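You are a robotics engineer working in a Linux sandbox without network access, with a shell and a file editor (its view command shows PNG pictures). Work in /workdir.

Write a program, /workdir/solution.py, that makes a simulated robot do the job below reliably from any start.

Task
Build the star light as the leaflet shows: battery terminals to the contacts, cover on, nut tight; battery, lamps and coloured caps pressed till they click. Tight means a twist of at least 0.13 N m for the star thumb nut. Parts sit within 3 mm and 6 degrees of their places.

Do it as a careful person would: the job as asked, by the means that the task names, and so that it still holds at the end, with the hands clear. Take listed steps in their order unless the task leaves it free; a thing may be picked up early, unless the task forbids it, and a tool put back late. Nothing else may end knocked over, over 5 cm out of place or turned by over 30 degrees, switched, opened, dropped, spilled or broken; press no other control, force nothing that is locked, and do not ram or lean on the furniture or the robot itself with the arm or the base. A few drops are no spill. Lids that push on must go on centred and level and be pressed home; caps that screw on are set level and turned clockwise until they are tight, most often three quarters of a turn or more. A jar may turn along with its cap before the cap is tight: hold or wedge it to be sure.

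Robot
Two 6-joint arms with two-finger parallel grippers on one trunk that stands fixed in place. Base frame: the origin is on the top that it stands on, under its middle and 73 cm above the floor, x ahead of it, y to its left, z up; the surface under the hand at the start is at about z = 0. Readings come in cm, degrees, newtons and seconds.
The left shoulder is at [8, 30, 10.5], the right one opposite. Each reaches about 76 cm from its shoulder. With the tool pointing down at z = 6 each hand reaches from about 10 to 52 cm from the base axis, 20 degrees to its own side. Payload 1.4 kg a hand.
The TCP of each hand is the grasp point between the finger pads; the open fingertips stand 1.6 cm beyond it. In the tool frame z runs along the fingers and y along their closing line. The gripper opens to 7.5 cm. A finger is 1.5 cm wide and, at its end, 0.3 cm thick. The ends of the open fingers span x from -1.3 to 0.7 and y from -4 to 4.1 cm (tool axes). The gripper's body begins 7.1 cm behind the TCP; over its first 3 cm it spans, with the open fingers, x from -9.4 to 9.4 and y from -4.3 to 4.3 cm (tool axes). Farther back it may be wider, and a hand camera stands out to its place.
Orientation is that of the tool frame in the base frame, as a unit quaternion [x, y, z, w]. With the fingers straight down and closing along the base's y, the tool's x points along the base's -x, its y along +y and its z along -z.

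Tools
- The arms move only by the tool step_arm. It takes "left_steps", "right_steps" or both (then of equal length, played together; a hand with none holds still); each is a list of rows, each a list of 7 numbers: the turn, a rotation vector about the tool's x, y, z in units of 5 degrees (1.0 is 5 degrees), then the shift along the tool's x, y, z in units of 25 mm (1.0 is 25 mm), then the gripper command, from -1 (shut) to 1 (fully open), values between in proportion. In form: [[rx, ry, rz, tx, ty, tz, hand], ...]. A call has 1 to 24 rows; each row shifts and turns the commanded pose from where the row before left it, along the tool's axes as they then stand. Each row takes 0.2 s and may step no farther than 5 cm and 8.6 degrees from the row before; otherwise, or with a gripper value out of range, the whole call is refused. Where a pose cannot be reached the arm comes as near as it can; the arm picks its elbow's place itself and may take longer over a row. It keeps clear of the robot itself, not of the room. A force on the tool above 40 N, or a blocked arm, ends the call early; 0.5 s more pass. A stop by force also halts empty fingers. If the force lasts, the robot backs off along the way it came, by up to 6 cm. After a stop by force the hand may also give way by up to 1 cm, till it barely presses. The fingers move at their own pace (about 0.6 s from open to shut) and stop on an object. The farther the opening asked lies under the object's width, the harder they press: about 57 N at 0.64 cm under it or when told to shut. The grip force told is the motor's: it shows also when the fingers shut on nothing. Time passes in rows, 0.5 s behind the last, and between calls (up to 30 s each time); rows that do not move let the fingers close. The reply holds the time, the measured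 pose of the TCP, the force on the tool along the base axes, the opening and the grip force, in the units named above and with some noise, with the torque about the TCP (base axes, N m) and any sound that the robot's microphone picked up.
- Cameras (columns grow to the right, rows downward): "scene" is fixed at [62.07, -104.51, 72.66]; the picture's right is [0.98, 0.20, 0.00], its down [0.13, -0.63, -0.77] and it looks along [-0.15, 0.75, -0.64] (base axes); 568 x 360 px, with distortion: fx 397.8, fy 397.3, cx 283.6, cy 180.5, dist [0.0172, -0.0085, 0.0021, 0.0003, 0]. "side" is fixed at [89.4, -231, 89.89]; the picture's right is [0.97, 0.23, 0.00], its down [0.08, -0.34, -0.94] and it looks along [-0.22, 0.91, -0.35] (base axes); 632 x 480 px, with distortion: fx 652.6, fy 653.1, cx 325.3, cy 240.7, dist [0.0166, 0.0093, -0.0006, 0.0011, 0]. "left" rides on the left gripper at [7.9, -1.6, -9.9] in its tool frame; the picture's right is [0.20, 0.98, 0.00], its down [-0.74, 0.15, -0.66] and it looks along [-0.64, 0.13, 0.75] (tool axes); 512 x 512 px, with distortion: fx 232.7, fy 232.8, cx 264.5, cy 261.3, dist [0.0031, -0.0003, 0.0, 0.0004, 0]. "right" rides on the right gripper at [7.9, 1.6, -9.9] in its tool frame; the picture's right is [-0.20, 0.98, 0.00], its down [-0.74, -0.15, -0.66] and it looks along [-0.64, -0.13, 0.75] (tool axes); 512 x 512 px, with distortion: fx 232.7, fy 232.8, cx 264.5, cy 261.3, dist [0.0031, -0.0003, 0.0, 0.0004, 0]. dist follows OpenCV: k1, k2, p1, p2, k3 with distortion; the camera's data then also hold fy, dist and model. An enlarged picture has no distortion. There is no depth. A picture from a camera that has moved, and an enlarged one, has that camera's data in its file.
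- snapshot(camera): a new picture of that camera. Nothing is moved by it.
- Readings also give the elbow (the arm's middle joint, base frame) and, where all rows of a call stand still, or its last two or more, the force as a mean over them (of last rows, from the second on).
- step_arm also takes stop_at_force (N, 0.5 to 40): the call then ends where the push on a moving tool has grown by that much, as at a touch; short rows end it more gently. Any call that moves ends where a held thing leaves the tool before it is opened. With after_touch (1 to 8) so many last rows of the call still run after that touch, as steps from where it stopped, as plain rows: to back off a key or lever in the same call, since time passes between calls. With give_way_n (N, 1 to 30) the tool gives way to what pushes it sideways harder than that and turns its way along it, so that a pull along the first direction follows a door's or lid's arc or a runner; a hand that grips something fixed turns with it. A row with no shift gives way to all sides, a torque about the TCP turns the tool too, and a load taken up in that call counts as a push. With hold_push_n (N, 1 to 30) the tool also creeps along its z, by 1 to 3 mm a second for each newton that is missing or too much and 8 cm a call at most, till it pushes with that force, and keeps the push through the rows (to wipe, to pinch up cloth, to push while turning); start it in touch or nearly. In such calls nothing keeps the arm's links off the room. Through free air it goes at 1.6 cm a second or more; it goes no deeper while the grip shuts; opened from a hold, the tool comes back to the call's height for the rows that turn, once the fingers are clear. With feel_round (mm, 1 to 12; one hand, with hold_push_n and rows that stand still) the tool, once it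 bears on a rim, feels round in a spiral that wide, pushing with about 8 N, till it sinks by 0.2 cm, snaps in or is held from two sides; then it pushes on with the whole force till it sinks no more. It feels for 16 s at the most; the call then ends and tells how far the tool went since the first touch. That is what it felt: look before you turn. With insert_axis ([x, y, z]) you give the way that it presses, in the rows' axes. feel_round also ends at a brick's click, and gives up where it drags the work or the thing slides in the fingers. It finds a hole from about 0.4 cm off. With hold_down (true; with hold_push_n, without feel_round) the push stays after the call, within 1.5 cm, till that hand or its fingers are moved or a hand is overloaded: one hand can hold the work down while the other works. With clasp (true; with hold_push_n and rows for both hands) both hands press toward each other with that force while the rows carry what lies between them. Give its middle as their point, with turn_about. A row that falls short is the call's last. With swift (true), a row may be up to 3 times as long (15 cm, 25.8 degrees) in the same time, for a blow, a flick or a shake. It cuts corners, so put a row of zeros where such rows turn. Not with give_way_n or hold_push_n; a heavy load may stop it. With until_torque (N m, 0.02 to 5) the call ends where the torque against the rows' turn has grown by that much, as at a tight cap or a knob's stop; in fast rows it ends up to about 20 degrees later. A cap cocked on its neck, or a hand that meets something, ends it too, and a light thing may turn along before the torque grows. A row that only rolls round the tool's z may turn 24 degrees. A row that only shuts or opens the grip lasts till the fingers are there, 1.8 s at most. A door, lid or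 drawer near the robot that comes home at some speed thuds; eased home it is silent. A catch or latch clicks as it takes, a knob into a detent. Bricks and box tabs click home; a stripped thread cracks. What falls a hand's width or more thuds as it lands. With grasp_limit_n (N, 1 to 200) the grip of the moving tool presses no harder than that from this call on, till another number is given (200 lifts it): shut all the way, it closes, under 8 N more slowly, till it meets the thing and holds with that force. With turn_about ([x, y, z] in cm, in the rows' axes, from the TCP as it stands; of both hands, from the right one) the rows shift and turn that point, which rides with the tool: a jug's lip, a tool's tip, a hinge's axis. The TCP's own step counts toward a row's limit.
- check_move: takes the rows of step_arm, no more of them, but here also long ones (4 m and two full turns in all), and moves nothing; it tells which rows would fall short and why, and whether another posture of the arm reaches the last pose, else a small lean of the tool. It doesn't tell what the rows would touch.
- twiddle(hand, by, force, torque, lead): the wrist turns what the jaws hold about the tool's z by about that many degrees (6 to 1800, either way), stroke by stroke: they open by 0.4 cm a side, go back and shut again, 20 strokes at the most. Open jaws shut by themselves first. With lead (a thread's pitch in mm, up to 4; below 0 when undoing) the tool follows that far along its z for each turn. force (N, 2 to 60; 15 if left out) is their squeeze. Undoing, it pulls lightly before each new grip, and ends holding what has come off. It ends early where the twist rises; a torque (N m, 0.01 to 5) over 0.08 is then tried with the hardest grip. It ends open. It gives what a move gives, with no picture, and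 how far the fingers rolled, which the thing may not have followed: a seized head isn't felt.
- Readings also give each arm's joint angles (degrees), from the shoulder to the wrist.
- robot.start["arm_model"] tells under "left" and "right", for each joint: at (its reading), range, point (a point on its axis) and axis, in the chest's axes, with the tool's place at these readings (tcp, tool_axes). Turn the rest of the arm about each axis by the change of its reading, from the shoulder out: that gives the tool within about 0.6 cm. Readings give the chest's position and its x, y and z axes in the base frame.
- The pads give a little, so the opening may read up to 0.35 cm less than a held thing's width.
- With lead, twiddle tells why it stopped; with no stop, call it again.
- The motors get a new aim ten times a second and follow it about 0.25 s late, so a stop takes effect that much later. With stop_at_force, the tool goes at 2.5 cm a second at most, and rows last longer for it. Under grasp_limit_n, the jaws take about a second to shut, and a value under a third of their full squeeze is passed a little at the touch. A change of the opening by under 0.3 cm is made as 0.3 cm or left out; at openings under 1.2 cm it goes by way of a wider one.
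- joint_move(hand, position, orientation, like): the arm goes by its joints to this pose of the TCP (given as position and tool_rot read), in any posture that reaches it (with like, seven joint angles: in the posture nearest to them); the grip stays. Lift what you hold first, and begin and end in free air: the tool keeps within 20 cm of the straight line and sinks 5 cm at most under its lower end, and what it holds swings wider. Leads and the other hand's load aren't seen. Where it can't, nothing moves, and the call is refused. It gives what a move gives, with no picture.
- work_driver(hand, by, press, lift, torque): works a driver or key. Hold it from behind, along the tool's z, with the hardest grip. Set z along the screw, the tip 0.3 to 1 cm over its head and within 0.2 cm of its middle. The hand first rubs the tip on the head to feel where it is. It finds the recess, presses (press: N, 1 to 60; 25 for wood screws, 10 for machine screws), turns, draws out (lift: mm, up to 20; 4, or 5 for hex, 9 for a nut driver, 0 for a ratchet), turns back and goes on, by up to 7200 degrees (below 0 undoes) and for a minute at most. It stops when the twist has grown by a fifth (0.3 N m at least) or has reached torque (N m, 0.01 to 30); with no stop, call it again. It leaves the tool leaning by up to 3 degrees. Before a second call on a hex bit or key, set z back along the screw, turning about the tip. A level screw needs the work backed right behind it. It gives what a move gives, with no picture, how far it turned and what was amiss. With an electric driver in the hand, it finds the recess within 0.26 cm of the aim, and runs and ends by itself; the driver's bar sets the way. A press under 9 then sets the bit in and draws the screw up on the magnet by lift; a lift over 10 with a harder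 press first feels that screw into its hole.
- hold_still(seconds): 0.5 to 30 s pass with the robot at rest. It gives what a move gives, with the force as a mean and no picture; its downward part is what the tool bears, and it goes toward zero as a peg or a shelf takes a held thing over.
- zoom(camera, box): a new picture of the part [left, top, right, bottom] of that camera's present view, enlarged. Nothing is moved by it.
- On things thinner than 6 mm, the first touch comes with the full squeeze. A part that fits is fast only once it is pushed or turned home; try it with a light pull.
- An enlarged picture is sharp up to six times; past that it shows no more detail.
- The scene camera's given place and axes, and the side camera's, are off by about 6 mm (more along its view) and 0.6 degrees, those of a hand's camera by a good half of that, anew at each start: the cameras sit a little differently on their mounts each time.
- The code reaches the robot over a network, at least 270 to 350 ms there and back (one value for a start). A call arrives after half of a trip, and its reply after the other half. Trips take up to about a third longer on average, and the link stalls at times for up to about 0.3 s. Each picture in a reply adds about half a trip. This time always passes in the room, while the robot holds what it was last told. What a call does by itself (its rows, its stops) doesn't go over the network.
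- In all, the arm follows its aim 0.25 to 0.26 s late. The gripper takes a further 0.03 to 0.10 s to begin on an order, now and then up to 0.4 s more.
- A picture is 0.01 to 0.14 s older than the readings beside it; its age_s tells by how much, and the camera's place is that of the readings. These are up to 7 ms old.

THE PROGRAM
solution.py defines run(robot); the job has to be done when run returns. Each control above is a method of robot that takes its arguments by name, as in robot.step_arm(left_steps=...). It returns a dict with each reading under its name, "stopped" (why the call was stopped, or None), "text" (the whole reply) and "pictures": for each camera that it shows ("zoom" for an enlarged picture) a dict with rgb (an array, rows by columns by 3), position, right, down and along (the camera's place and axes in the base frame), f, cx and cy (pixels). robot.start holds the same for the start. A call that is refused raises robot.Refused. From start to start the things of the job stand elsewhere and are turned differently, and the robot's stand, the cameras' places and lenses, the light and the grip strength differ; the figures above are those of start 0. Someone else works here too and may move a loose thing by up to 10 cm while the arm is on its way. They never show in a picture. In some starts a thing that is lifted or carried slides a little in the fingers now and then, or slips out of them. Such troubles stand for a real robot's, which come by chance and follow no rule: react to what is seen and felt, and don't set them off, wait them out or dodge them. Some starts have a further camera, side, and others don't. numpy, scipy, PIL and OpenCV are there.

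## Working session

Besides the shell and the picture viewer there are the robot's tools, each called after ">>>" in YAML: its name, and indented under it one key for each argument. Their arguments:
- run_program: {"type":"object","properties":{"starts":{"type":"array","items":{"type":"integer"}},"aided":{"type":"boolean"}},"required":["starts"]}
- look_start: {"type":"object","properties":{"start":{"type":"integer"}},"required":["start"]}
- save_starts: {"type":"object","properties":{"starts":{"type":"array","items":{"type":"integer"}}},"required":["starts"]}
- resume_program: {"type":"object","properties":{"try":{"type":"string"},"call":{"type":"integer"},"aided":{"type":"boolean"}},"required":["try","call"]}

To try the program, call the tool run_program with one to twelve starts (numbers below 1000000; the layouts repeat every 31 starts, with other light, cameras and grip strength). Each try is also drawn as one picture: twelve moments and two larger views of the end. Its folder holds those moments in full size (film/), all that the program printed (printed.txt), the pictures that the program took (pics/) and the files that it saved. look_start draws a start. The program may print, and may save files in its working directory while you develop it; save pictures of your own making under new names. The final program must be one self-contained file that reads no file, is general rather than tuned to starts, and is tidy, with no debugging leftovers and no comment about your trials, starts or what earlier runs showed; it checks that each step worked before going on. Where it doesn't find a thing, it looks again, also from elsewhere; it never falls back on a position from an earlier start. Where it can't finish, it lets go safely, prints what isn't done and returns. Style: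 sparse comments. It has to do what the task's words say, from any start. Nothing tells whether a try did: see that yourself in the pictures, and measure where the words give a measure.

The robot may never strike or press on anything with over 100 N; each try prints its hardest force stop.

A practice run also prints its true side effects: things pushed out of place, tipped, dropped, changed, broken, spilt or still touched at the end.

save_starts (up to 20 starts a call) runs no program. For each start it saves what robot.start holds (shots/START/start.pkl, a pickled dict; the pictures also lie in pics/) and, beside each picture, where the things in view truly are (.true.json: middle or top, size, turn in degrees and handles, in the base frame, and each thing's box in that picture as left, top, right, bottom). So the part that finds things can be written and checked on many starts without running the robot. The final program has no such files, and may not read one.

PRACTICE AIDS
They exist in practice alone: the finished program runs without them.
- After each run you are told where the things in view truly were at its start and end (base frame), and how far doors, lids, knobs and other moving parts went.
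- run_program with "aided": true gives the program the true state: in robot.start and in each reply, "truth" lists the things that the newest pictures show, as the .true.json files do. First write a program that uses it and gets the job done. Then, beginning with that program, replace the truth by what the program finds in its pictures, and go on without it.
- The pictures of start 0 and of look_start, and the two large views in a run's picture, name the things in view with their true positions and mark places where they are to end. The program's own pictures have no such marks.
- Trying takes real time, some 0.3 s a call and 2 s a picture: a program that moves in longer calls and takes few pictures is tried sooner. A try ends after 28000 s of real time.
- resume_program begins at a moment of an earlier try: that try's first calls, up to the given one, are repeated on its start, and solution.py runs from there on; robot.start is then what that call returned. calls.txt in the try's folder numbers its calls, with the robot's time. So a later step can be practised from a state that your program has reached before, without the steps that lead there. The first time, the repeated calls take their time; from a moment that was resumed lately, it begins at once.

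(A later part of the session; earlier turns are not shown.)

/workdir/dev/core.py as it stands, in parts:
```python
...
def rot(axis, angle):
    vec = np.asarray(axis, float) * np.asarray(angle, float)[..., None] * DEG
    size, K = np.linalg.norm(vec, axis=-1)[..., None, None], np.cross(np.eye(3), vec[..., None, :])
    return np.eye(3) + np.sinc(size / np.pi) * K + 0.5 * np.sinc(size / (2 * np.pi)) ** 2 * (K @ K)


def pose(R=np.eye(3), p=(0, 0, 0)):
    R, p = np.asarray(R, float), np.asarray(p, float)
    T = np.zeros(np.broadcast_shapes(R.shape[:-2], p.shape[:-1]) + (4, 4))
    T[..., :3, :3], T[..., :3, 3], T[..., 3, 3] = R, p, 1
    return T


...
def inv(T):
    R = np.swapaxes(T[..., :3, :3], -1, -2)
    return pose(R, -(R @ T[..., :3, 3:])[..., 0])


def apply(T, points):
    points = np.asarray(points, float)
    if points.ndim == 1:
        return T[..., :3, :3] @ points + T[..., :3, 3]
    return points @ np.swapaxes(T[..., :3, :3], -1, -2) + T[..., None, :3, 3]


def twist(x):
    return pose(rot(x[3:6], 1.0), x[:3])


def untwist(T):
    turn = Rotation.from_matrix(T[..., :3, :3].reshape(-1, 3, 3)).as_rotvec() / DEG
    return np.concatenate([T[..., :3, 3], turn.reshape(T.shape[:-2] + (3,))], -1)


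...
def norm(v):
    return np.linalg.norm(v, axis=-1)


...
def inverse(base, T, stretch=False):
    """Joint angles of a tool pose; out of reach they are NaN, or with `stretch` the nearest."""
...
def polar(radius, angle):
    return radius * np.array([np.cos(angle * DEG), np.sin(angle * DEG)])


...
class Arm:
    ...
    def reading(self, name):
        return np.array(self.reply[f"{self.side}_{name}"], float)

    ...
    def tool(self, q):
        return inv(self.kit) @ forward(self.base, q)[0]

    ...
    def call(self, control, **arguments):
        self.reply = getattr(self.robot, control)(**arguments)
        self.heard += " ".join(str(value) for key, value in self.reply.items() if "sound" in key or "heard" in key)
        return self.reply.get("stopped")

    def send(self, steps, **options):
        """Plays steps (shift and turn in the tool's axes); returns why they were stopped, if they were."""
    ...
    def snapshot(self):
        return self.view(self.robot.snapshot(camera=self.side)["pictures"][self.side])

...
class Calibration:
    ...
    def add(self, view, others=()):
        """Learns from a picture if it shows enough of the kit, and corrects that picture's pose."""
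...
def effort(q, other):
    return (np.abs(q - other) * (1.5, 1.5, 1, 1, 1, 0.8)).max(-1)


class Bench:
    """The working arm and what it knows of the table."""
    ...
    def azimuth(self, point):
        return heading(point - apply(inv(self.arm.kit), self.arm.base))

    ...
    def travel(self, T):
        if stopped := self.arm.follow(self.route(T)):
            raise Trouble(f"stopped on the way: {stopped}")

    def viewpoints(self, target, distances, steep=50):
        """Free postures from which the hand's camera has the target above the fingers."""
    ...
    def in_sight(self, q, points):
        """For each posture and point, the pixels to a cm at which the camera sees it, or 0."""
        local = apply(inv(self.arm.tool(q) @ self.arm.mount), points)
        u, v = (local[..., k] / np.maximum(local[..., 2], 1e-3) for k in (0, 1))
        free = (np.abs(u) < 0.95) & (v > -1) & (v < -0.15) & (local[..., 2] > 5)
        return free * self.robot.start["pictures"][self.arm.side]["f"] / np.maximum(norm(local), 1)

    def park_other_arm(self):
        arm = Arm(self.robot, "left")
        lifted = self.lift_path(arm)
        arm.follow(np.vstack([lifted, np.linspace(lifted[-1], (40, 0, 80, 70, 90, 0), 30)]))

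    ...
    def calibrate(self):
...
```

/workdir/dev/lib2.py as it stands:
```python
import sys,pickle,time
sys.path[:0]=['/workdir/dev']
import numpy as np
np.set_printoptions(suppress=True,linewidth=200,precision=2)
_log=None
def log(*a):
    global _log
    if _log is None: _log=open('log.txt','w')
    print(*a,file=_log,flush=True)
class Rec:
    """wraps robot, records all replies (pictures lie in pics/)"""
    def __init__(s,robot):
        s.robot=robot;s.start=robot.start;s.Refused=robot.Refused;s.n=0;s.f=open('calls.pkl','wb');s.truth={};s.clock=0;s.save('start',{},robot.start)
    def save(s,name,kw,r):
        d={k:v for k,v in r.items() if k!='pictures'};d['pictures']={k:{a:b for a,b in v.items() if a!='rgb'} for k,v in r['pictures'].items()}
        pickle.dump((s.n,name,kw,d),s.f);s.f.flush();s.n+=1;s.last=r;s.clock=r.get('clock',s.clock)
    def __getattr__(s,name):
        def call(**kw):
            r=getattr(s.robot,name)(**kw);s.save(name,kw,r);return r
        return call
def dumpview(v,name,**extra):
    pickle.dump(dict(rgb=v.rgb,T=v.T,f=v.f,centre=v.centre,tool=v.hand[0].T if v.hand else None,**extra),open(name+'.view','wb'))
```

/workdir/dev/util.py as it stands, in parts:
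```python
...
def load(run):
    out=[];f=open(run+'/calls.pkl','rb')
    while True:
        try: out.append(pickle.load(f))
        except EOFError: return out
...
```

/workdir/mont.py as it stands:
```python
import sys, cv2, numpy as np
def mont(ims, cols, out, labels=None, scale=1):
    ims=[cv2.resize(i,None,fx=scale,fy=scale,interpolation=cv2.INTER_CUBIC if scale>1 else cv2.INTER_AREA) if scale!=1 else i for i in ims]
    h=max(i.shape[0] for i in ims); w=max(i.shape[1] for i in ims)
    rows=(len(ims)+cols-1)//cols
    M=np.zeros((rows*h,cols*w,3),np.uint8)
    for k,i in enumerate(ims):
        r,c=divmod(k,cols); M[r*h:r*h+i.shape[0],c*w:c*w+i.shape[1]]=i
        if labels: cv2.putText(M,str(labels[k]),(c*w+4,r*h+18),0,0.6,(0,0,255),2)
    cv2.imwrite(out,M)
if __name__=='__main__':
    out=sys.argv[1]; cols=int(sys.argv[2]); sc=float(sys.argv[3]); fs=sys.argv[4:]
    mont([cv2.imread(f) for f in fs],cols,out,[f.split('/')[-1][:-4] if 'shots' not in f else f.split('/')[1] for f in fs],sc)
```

```bash
cd /workdir/dev && export OMP_NUM_THREADS=1 && cat > t12.py <<'E'
from util import *
B=np.array([6,-30,10.5])
def rd(d): return pose(Rotation.from_quat(d['right_tool_rot']).as_matrix(),d['right_position'])
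for run in sys.argv[1:]:
    calls=load('/workdir/runs/'+run);cmd=rd(calls[0][3]);qp=inverse(B,cmd);print(run)
    for n,name,kw,d in calls:
        if name=='step_arm' and 'right_steps' in kw:
            qs=[inverse(B,cmd,True)]
            for r in kw['right_steps']: cmd=cmd@twist(np.r_[np.array(r[3:6])*2.5,np.array(r[:3])*5]);qs.append(inverse(B,cmd,True))
            q=inverse(B,rd(d),True)
            print(n,len(kw['right_steps']),'last',(qs[-1]-qs[max(len(qs)-3,0)]).round(1),'moved',(q-qp).round(1),'err',q-qs[-1],untwist(inv(cmd)@rd(d))[:3],d['stopped'] or '',[k for k in d if 'reach' in k]);qp=q
E
python3 t12.py 008_start3 008_start19 | cut -c1-200
```

```text
008_start3
2 6 last [-0.  -7.6  6.4 -7.8 -0.  -0. ] moved [  0.2 -24.    6.3 -11.1  -0.1  -0. ] err [ 0.17  0.23 -0.39  1.42 -0.08 -0.  ] [ 0.43  0.12 -0.11]  []
3 11 last [-8.4 -1.4  0.8  0.7 -0.  -0.1] moved [-65.2 -10.6   4.6   4.1   0.2  -0.4] err [ 0.28  0.71 -1.34  0.09  0.48 -0.29] [-0.54 -0.02 -0.12]  []
5 12 last [ 3.7  1.   3.1 -0.1 -6.   4.1] moved [ 32.6   7.7  28.8   0.2 -52.2  35.2] err [ 0.14 -0.26 -0.13  0.03  1.21 -0.37] [-0.09 -0.23  0.02]  []
7 24 last [  4.6  -1.6   0.7  -2.1   4.3 -10.6] moved [  50.6  -17.     7.3  -22.    45.2 -115.8] err [-0.01  0.03 -0.09  0.79 -0.88  1.61] [-0.21  0.44  0.03]  []
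8 4 last [ 2.8 -1.   0.4 -1.3  2.7 -6.6] moved [  7.9  -2.8   1.2  -3.3   7.5 -17.7] err [ 0.43 -0.19  0.03  0.85 -0.4   1.31] [-0.39  0.35 -0.03]  []
10 14 last [ 1.1  3.4 -3.8  2.4  1.8 10. ] moved [ 10.7  33.4 -37.7  22.6  18.   98.1] err [ 0.12 -0.28  0.21 -0.64 -0.61 -1.06] [-0.18  0.16 -0.05]  []
12 19 last [-1.9 -4.1  4.5 -3.  -1.9  7.3] moved [-25.8 -53.2  60.2 -39.7 -24.7  98. ] err [-0.12  0.12 -0.24  0.93  0.43 -1.26] [-0.21 -0.29  0.01]  []
14 8 last [ 3.6  8.2 -9.7  7.   4.1 -2. ] moved [ 20.4  46.9 -55.6  38.9  21.6  -9.9] err [-0.18 -0.3   0.15 -0.97 -1.03  0.62] [ 0.14  0.41 -0.16]  []
16 6 last [-8.3  1.3 -0.8  0.7 -9.8 -9. ] moved [-30.9   4.6  -2.1   2.6 -34.  -32.9] err [ 0.06 -0.6   0.86 -0.86  1.43  1.26] [-0.3  -0.18  0.14]  []
18 10 last [ 3.   0.6 -2.4  0.8  2.5 -5.8] moved [ 20.5   3.9 -16.5   5.   14.9 -40.1] err [-0.07 -0.56  0.85 -1.04 -0.66  0.94] [-0.06  0.23  0.03]  []
23 5 last [ 4.4 -0.6  2.2  1.1 -6.4  4. ] moved [ 12.2  -1.1   5.1   3.5 -16.3   9.3] err [ 0.01  0.13 -0.08 -0.56  0.78 -0.83] [-0.34 -0.18  0.1 ]  []
31 18 last [-3.1  1.9 -2.1 -1.3  1.3  5.7] moved [-42.3  27.  -31.  -16.   17.5  79. ] err [-0.04 -0.19  0.42 -0.   -0.5  -1.  ] [ 0.07 -0.24 -0.02]  []
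35 7 last [-6.6 -4.9  5.6  3.9 -4.7 -3.9] moved [-26.6 -20.4  24.   14.  -17.5 -13.7] err [ 0.25 -0.23  0.79 -1.39  1.09  1.11] [-0.23  0.27  0.31]  []
40 16 last [ 3.7 -1.9  4.2  0.3 -0.9 -6.6] moved [ 41.6 -21.8  48.    4.1 -11.3 -77.2] err [-0.24  0.02 -0.12 -0.09  0.69  0.77] [-0.16 -0.14 -0.06]  []
42 9 last [-0.4 -3.6 -1.9 -0.5  5.1 -4.5] moved [ -1.2 -20.9 -10.5  -2.2  28.3 -25.7] err [ 0.43 -0.17  0.57  0.55 -0.75  1.2 ] [0.37 0.54 0.13]  []
44 13 last [ 0.6  5.2 -2.9 -0.8  0.2  9.1] moved [  5.9  48.8 -27.4  -8.    2.1  84.5] err [ 0.   -0.68  1.04 -0.29 -0.61 -1.32] [ 0.26 -0.35 -0.04]  []
45 1 last [ 0.2  0.4  0.6 -0.2 -0.5  2.1] moved [ 0.3  0.7  0.  -0.1  0.2  2.6] err [ 0.05 -0.33  0.44 -0.17  0.1  -0.85] [ 0.04 -0.18 -0.01]  []
46 1 last [-0.  -0.4  0.6 -0.1 -0.7 -0.5] moved [-0.2 -0.2  1.  -0.3 -0.5  0.1] err [-0.13 -0.13  0.85 -0.38  0.33 -0.25] [-0.13 -0.27  0.3 ]  []
47 1 last [ 0.2 -0.2 -0.4  0.2 -0.2 -0.6] moved [ 0.3  0.  -1.1  0.2 -0.   0.1] err [ 0.04  0.07  0.22 -0.39  0.53  0.46] [-0.15  0.06  0.18]  []
48 9 last [-0.   1.8 -2.8  1.  -0.  -8.2] moved [ -0.1  10.6 -16.8   6.   -0.3 -49.9] err [ 0.1  -0.7   0.72 -0.75  0.4   1.31] [-0.06  0.08 -0.13]  []
49 1 last [-0.1  0.7 -0.5  0.4  0.1 -0.9] moved [-0.1  0.7 -0.6  0.4  0.1 -1.5] err [ 0.13 -0.76  0.63 -0.68  0.32  0.74] [-0.05  0.08 -0.21]  []
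50 1 last [-0.   0.1  0.1 -0.1  0.1  0.6] moved [-0.1  0.7 -0.6  0.5  0.1 -0. ] err [ 0.03 -0.13 -0.07 -0.07  0.3   0.15] [-0.08 -0.02 -0.1 ]  []
51 1 last [ 0.1 -0.6  0.7 -0.6  0.   0.6] moved [ 0.1 -0.6  1.4 -0.4 -0.1  0.1] err [ 0.02 -0.16  0.65  0.09  0.19 -0.38] [ 0.25 -0.19  0.13]  []
52 9 last [ 0.3  0.8 -1.5  0.5  0.  -7.8] moved [  1.5   4.7  -9.4   2.6   0.  -46.3] err [-0.06 -0.51  0.49 -0.62  0.08  1.23] [-0.06 -0.   -0.13]  []
53 1 last [ 0.1  0.2  0.4  0.6  0.1 -1.6] moved [ 0.3  0.2  0.4  0.7  0.1 -1.9] err [ 0.13 -0.58  0.52 -0.51  0.08  0.91] [-0.07  0.12 -0.17]  []
54 1 last [-0.2  0.1 -0.1 -0.1 -0.   0.3] moved [-0.2  0.3 -0.5  0.2 -0.1 -0.3] err [ 0.08 -0.37  0.09 -0.2  -0.03  0.24] [-0.09  0.06 -0.2 ]  []
55 1 last [ 0.  -0.2  0.4 -0.3  0.1  0.7] moved [ 0.   0.1 -0.   0.   0.1  0. ] err [ 0.05 -0.05 -0.39  0.15 -0.01 -0.41] [-0.09 -0.02 -0.19]  []
56 9 last [-0.  -0.7  1.2 -0.5 -0.  -8. ] moved [ -0.2  -4.1   7.7  -3.    0.  -48. ] err [-0.02  0.06  0.23  0.22  0.02  1.17] [0.07 0.27 0.13]  []
57 1 last [ 0.1 -0.1 -0.6 -0.1 -0.1 -1.6] moved [ 0.  -0.2 -0.1 -0.4 -0.1 -2. ] err [-0.08 -0.04  0.66 -0.03 -0.01  0.75] [0.12 0.29 0.24]  []
58 1 last [ 0.1  0.1 -0.4  0.3  0.   0.4] moved [ 0.2  0.1 -0.8  0.2  0.1 -0.2] err [ 0.08 -0.1   0.3  -0.12 -0.    0.15] [-0.05  0.08  0.06]  []
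59 1 last [-0.2  0.1  0.4  0.1 -0.   0.6] moved [-0.2 -0.3  1.2 -0.2  0.  -0. ] err [ 0.06 -0.48  1.12 -0.38  0.01 -0.48] [0.03 0.22 0.13]  []
008_start19
2 5 last [ 0.5 -4.   2.7 -2.3 -6.6 -0.4] moved [  1.3 -11.2   7.3  -6.  -18.1  -0.5] err [-0.17  0.25 -0.2   0.52  0.62  0.53] [ 0.11 -0.24 -0.01]  []
4 14 last [ 0.6 -4.7  5.9 -4.1  1.1  9.1] moved [  6.6 -50.8  63.2 -43.8  11.3  96.4] err [ 0.02  0.28 -0.24  0.97 -0.28 -1.33] [ 0.05 -0.41  0.01]  []
6 9 last [ 3.   6.9 -8.7  6.9  3.9 -1.8] moved [ 19.8  45.6 -57.8  44.3  25.4 -10.2] err [-0.04  0.05  0.06 -0.94 -0.63  0.62] [0.15 0.44 0.01]  []
8 21 last [ 2.  -0.1  0.6  0.6  1.5 -6.7] moved [  32.5   -2.2    9.3   10.9   24.  -108.9] err [-0.17 -0.04 -0.17 -0.4  -0.78  0.72] [-0.17  0.14  0.04]  []
10 9 last [ -6.5  -4.5   2.3  -2.9  -6.3 -12.6] moved [-43.6 -30.4  14.9 -18.2 -40.1 -84.3] err [ 0.71  0.12 -0.12  0.79  1.36  1.96] [-0.01  0.38 -0.07]  []
12 7 last [ 5.7  3.5  0.9 -2.8  5.8 12.1] moved [ 25.3  15.6   3.9 -12.4  23.8  51.5] err [ 0.05 -0.07 -0.19  0.92 -1.01 -1.26] [-0.07  0.24 -0.07]  []
14 6 last [ 2.5  4.1 -9.6  7.2 -6.9  2.7] moved [  8.9  14.8 -34.4  24.3 -23.2  10.2] err [ 0.02 -0.22  0.5  -1.26  0.9  -0.75] [-0.06 -0.46  0.09]  []
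22 8 last [-1.  -0.1  5.2  0.5  5.6 -2.3] moved [ -5.6  -0.2  27.7   3.4  28.3 -11. ] err [ 0.02  0.39 -0.34 -0.4  -1.06  0.66] [-0.43 -0.03  0.06]  []
26 7 last [-4.6  3.2 -7.2 -2.6 -6.8 -3.9] moved [-20.3  13.2 -30.4 -10.7 -27.7 -16.9] err [ 0.04 -0.28  0.4   0.37  1.04  0.92] [ 0.36  0.3  -0.1 ]  []
30 6 last [-2.8  3.5 -1.2 -5.5  5.6 -5.8] moved [ -9.8  12.4  -4.4 -18.9  17.7 -19.9] err [ 0.04 -0.14  0.28  0.95 -0.8   1.12] [-0.3   0.53  0.05]  []
34 6 last [-4.5 -2.1  0.6  5.6 -0.3  0.8] moved [-16.2  -7.5   2.   18.3   0.1   1.1] err [ 0.09 -0.01  0.25 -1.06  0.47 -0.56] [ 0.05 -0.36  0.03]  []
36 12 last [ 8.1 -7.2  6.2  0.5 -2.7 10.8] moved [ 58.4 -52.1  43.4   5.4 -20.1  77.8] err [-0.03  0.61 -0.37 -0.39  0.48 -1.44] [-0.29 -0.33  0.02]  []
38 19 last [-3.2  4.  -3.   0.  -0.   5.9] moved [-47.7  58.1 -44.1   2.1  -0.8  84.9] err [-0.08 -0.09 -0.03  0.35  0.36 -1.11] [-0.1  -0.26 -0.05]  []
39 2 last [ 1.2  1.2 -2.8  0.7  0.1  1. ] moved [ 1.2  1.5 -3.1  0.4  0.1  1.4] err [-0.11  0.15 -0.32  0.05  0.33 -0.68] [-0.2   0.   -0.01]  []
40 1 last [ 0.1 -0.3  0.4  0.3  0.  -0.4] moved [ 0.2 -0.2  0.5  0.   0.   0.1] err [-0.02  0.27 -0.19 -0.22  0.34 -0.21] [-0.16  0.12  0.12]  []
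41 1 last [-0.1 -0.1 -0.1  0.3 -0.  -0.5] moved [-0.1 -0.3  0.3 -0.1 -0.1 -0. ] err [-0.06  0.13  0.19 -0.55  0.27  0.23] [-0.16  0.14  0.19]  []
```

View /workdir/view/a.png

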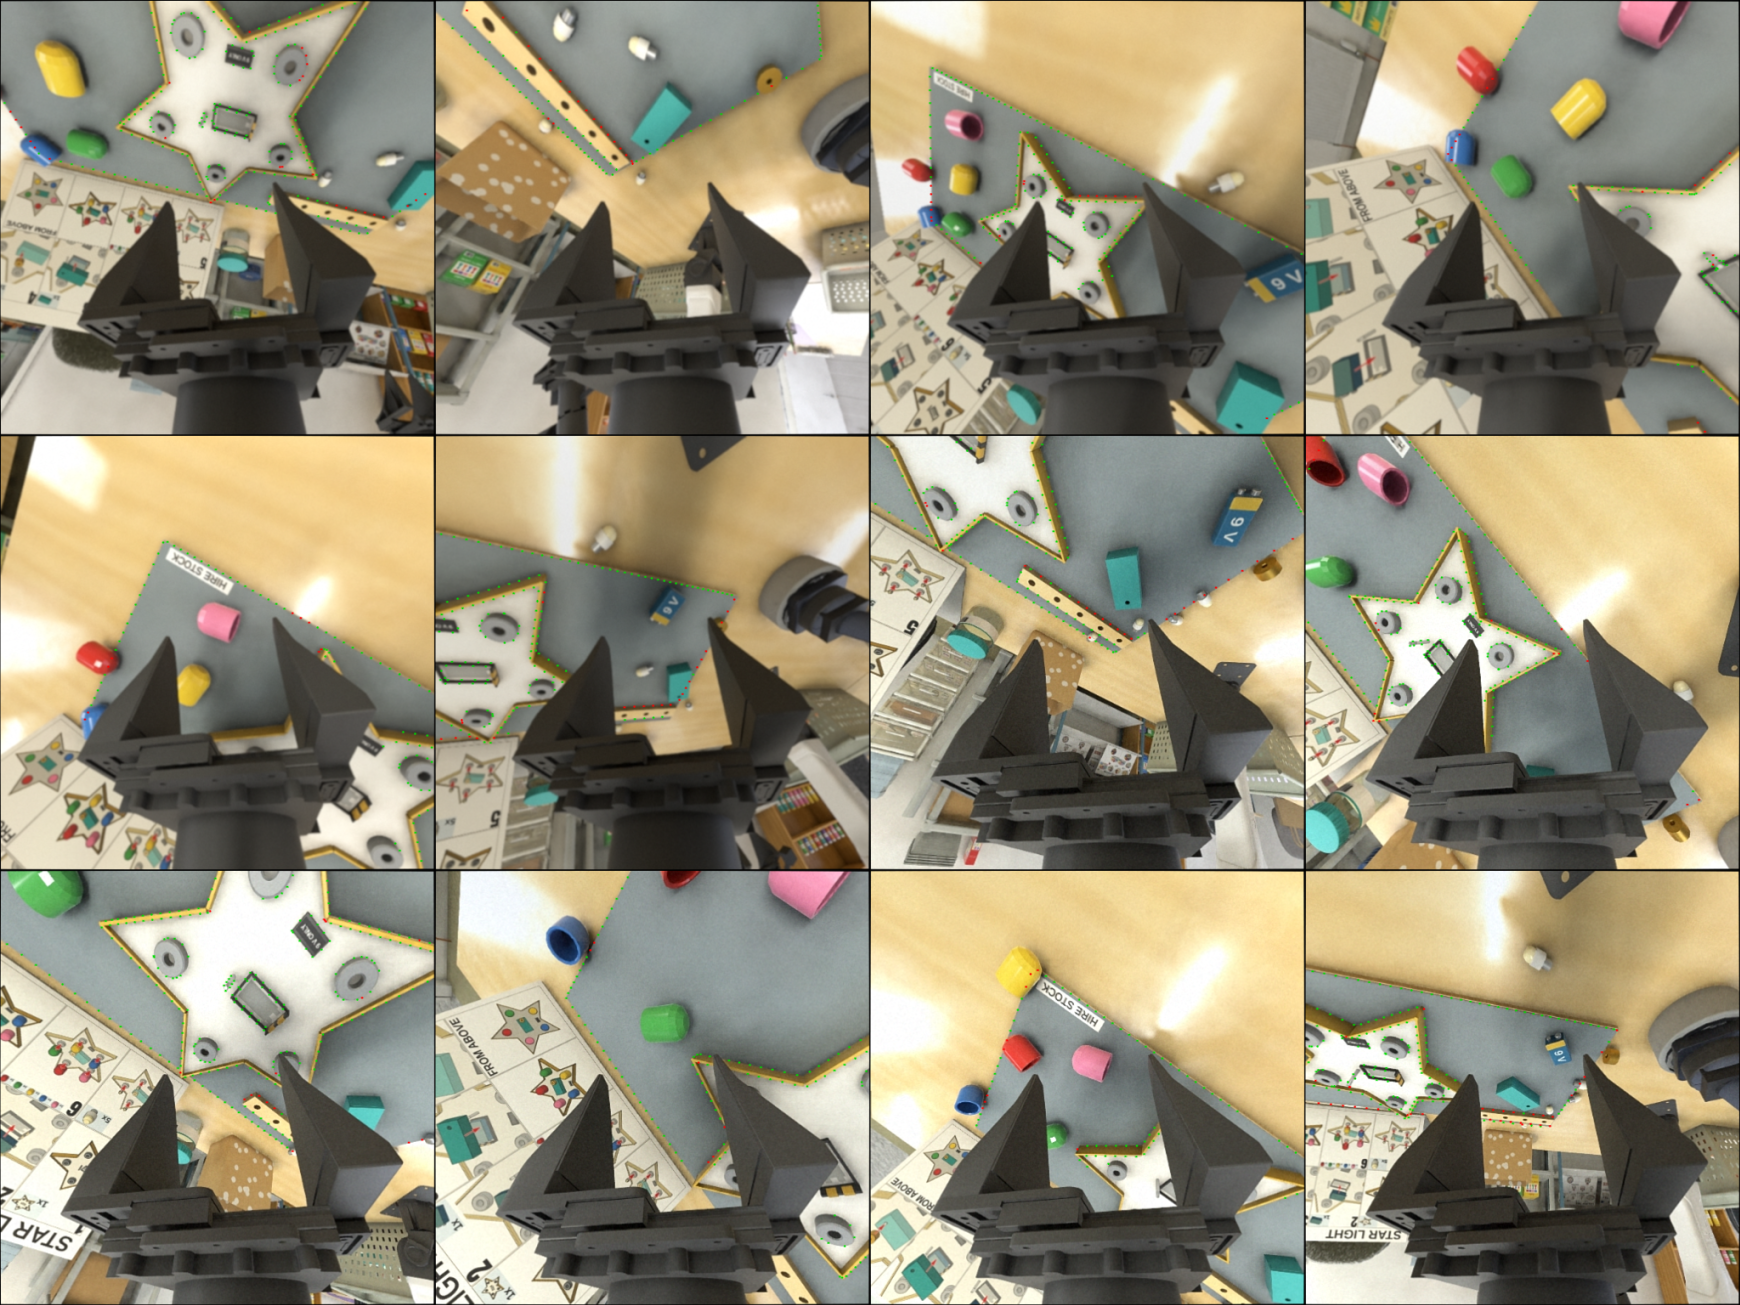

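```bash
cd /workdir && cat > solution.py <<'E'
import sys; sys.path.insert(0,'/workdir/dev')
from lib2 import *
from core import *
def run(robot):
    robot=Rec(robot);b=Bench(robot);arm=b.arm
    b.park_other_arm()
    b.calibrate();c=b.calibration
    # wide spread of calibration views
    Q=np.vstack([b.viewpoints(np.array([x,y,1.]),(20,26,36),steep=30) for x in (-14,0,14) for y in (-6,6)]);taken=[arm.q]
    star=apply(pose(),np.c_[[polar(9,a) for a in range(0,360,30)],np.full(12,3.)])
    Q=Q[(b.in_sight(Q,star)>0).mean(1)>.55]
    for k in range(22):
        i=np.argmax(np.min([norm((Q-q)*(1,2,2,2,1,.5)) for q in taken],0)-.25*effort(Q,arm.q));taken.append(Q[i])
        b.travel(arm.tool(Q[i]));c.add(arm.snapshot())
    pickle.dump((c.sights,c.first,arm.told_mount),open('sights.pkl','wb'))
    def show(tag,T): log(tag,untwist(inv(T)@arm.T),arm.reading('joint angles')[[0,1,3,4,5,6]],arm.reading('ft_force'))
    for R in (rot(Z,b.azimuth(np.zeros(3))+40)@rot(Y,180),):
        T=pose(R,(0,0,11));b.travel(T);show('arrive',T)
        for s in (.5,.5,1,2): arm.call('hold_still',seconds=s);show(f'hold {s}',T)
        for ax in (0,1,2):
            T=arm.T;tot=0
            for d in (.1,.1,.1,.1,.1,-.1,-.1,-.1,-.1,-.1,-.1,-.1):
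                st=np.zeros((1,6));st[0,ax]=d;tot+=d;arm.send(st);show(f'ax{ax} {tot:.1f}',T)
        T=arm.T;tot=0
        for d in (-2,1,.5,.5,.5,.5,-.5,-.5,-1,2):
            st=np.zeros((2,6));st[:,2]=d/2;tot+=d;arm.send(st);show(f'z {tot:.1f}',T)
E
```

```text
(no output)
```

>>> run_program:
  starts: [3,8,45]

```text
start 3: the program ran to its end; ended at 192 s after 114 calls; force stops 0; side effects: none; picture: runs/009_start3/film.png
truly, at the start (base frame, cm): star battery cover middle [21.3, 1.6, 2.1], turned -69.0 degrees; block battery middle [24.5, 10.4, 1.8], turned 139.0 degrees; star thumb nut middle [21.2, -13.9, 1.6], turned -93.0 degrees; push-in lamp middle [12.5, -0.8, 1.7], turned -85.0 degrees; red lamp cap middle [63.5, -45.1, 2.8], turned -173.0 degrees; push-in lamp middle [33.5, -2.5, 1.7], turned 18.0 degrees; green lamp cap middle [49.0, -42.7, 2.8], turned 99.0 degrees; push-in lamp middle [33.2, 18.4, 0.8], turned -96.0 degrees; yellow lamp cap middle [66.0, -38.3, 2.8], turned 27.0 degrees; push-in lamp middle [27.0, -8.6, 1.7], turned -111.0 degrees; blue lamp cap middle [56.3, -34.2, 2.8], turned 118.0 degrees; push-in lamp middle [19.5, -5.5, 1.7], turned -97.0 degrees; pink lamp cap middle [71.1, -34.0, 2.8], turned 29.0 degrees; kraft party bag middle [45.4, 23.2, 5.9]; star light case middle [43.6, -17.2, 3.3], turned -45.0 degrees; star light kit board middle [43.3, -17.5, 1.1], turned -45.0 degrees
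truly, at the end (base frame, cm): star battery cover middle [21.3, 1.6, 2.1], turned -69.0 degrees; block battery middle [24.5, 10.4, 1.8], turned 139.0 degrees; star thumb nut middle [21.2, -13.9, 1.6], turned -93.0 degrees; push-in lamp middle [12.5, -0.8, 1.7], turned -85.0 degrees; red lamp cap middle [63.5, -45.1, 2.8], turned -173.0 degrees; push-in lamp middle [33.5, -2.5, 1.7], turned 18.0 degrees; green lamp cap middle [49.0, -42.7, 2.8], turned 99.0 degrees; push-in lamp middle [33.2, 18.4, 0.8], turned -96.0 degrees; yellow lamp cap middle [66.0, -38.3, 2.8], turned 27.0 degrees; push-in lamp middle [27.0, -8.6, 1.7], turned -111.0 degrees; blue lamp cap middle [56.3, -34.2, 2.8], turned 118.0 degrees; push-in lamp middle [19.5, -5.5, 1.7], turned -97.0 degrees; pink lamp cap middle [71.1, -34.0, 2.8], turned 29.0 degrees; star light case middle [43.6, -17.2, 3.3], turned -45.0 degrees; star light kit board middle [43.3, -17.5, 1.1], turned -45.0 degrees; favour box middle [10.5, 58.1, 3.3], turned 50.0 degrees

start 8: the program ran to its end; ended at 178 s after 113 calls; force stops 0; side effects: none; picture: runs/009_start8/film.png
truly, at the start (base frame, cm): star battery cover middle [23.1, 4.9, 2.1], turned 63.0 degrees; block battery middle [17.9, -10.3, 1.8], turned -155.0 degrees; star thumb nut middle [12.4, -2.2, 1.6], turned -77.0 degrees; push-in lamp middle [19.9, -20.2, 0.8], turned 98.0 degrees; red lamp cap middle [69.7, -39.3, 2.8], turned -131.0 degrees; push-in lamp middle [24.8, 16.5, 0.8], turned -11.0 degrees; green lamp cap middle [64.1, -26.1, 2.8], turned -137.0 degrees; push-in lamp middle [26.1, -2.0, 1.7], turned -101.0 degrees; yellow lamp cap middle [56.2, -33.4, 2.8], turned -51.0 degrees; push-in lamp middle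 [40.2, 10.4, 0.9], turned -12.0 degrees; blue lamp cap middle [73.4, -30.6, 2.8], turned -8.0 degrees; push-in lamp middle [34.2, -2.2, 1.7], turned -38.0 degrees; pink lamp cap middle [51.1, -40.2, 2.8], turned 56.0 degrees; star light case middle [43.6, -17.2, 3.3], turned -45.0 degrees; star light kit board middle [43.3, -17.5, 1.1], turned -45.0 degrees; kraft party bag middle [46.3, 19.4, 5.9]
truly, at the end (base frame, cm): star battery cover middle [23.1, 4.9, 2.1], turned 63.0 degrees; block battery middle [17.9, -10.3, 1.8], turned -155.0 degrees; star thumb nut middle [12.4, -2.2, 1.6], turned -77.0 degrees; push-in lamp middle [19.9, -20.2, 0.8], turned 98.0 degrees; red lamp cap middle [69.7, -39.3, 2.8], turned -131.0 degrees; push-in lamp middle [24.8, 16.5, 0.8], turned -11.0 degrees; green lamp cap middle [64.1, -26.1, 2.8], turned -137.0 degrees; push-in lamp middle [26.1, -2.0, 1.7], turned -101.0 degrees; yellow lamp cap middle [56.2, -33.4, 2.8], turned -51.0 degrees; push-in lamp middle [40.2, 10.4, 0.9], turned -12.0 degrees; blue lamp cap middle [73.4, -30.6, 2.8], turned -8.0 degrees; push-in lamp middle [34.2, -2.2, 1.7], turned -38.0 degrees; pink lamp cap middle [51.1, -40.2, 2.8], turned 56.0 degrees; star light case middle [43.6, -17.2, 3.3], turned -45.0 degrees; star light kit board middle [43.3, -17.5, 1.1], turned -45.0 degrees; favour box middle [10.5, 58.1, 3.3], turned 50.0 degrees

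start 45: the program ran to its end; ended at 184 s after 111 calls; force stops 0; side effects: none; picture: runs/009_start45/film.png
truly, at the start (base frame, cm): star battery cover middle [19.9, 1.7, 2.1], turned -39.0 degrees; block battery middle [18.1, -11.0, 1.8], turned 114.0 degrees; star thumb nut middle [26.0, 4.0, 1.6], turned 88.0 degrees; push-in lamp middle [28.8, -1.9, 1.7], turned -71.0 degrees; red lamp cap middle [50.1, -46.0, 2.8], turned 138.0 degrees; push-in lamp middle [34.1, 16.2, 0.8], turned 9.0 degrees; green lamp cap middle [78.9, -42.9, 1.9], turned 68.0 degrees; push-in lamp middle [38.0, 7.4, 1.7], turned -142.0 degrees; yellow lamp cap middle [58.1, -43.5, 2.8], turned -141.0 degrees; push-in lamp middle [10.4, -2.7, 1.7], turned -64.0 degrees; blue lamp cap middle [69.1, -27.5, 2.8], turned 54.0 degrees; push-in lamp middle [60.5, -26.8, 1.7], turned -98.0 degrees; pink lamp cap middle [60.2, -57.6, 1.9], turned -2.0 degrees; kraft party bag middle [45.8, 23.1, 6.5]; favour jar lid middle [57.6, 8.1, 8.1], turned 135.0 degrees; favour jar middle [57.6, 8.1, 4.3], turned 135.0 degrees
truly, at the end (base frame, cm): star battery cover middle [19.9, 1.7, 2.1], turned -39.0 degrees; block battery middle [18.1, -11.0, 1.8], turned 114.0 degrees; star thumb nut middle [26.0, 4.0, 1.6], turned 88.0 degrees; push-in lamp middle [25.7, -8.5, 1.7], turned -53.0 degrees; red lamp cap middle [50.1, -46.0, 2.8], turned 138.0 degrees; push-in lamp middle [34.1, 16.2, 0.8], turned 9.0 degrees; green lamp cap middle [78.9, -42.9, 1.9], turned 68.0 degrees; push-in lamp middle [38.0, 7.4, 1.7], turned -142.0 degrees; yellow lamp cap middle [58.1, -43.5, 2.8], turned -141.0 degrees; push-in lamp middle [10.4, -2.7, 1.7], turned -64.0 degrees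; blue lamp cap middle [69.1, -27.5, 2.8], turned 54.0 degrees; push-in lamp middle [60.5, -26.8, 1.7], turned -98.0 degrees; pink lamp cap middle [60.2, -57.6, 1.9], turned -2.0 degrees; star light case middle [43.6, -17.2, 3.3], turned -45.0 degrees; star light kit board middle [43.3, -17.5, 1.1], turned -45.0 degrees; favour box middle [10.5, 58.2, 3.3], turned 50.0 degrees
```

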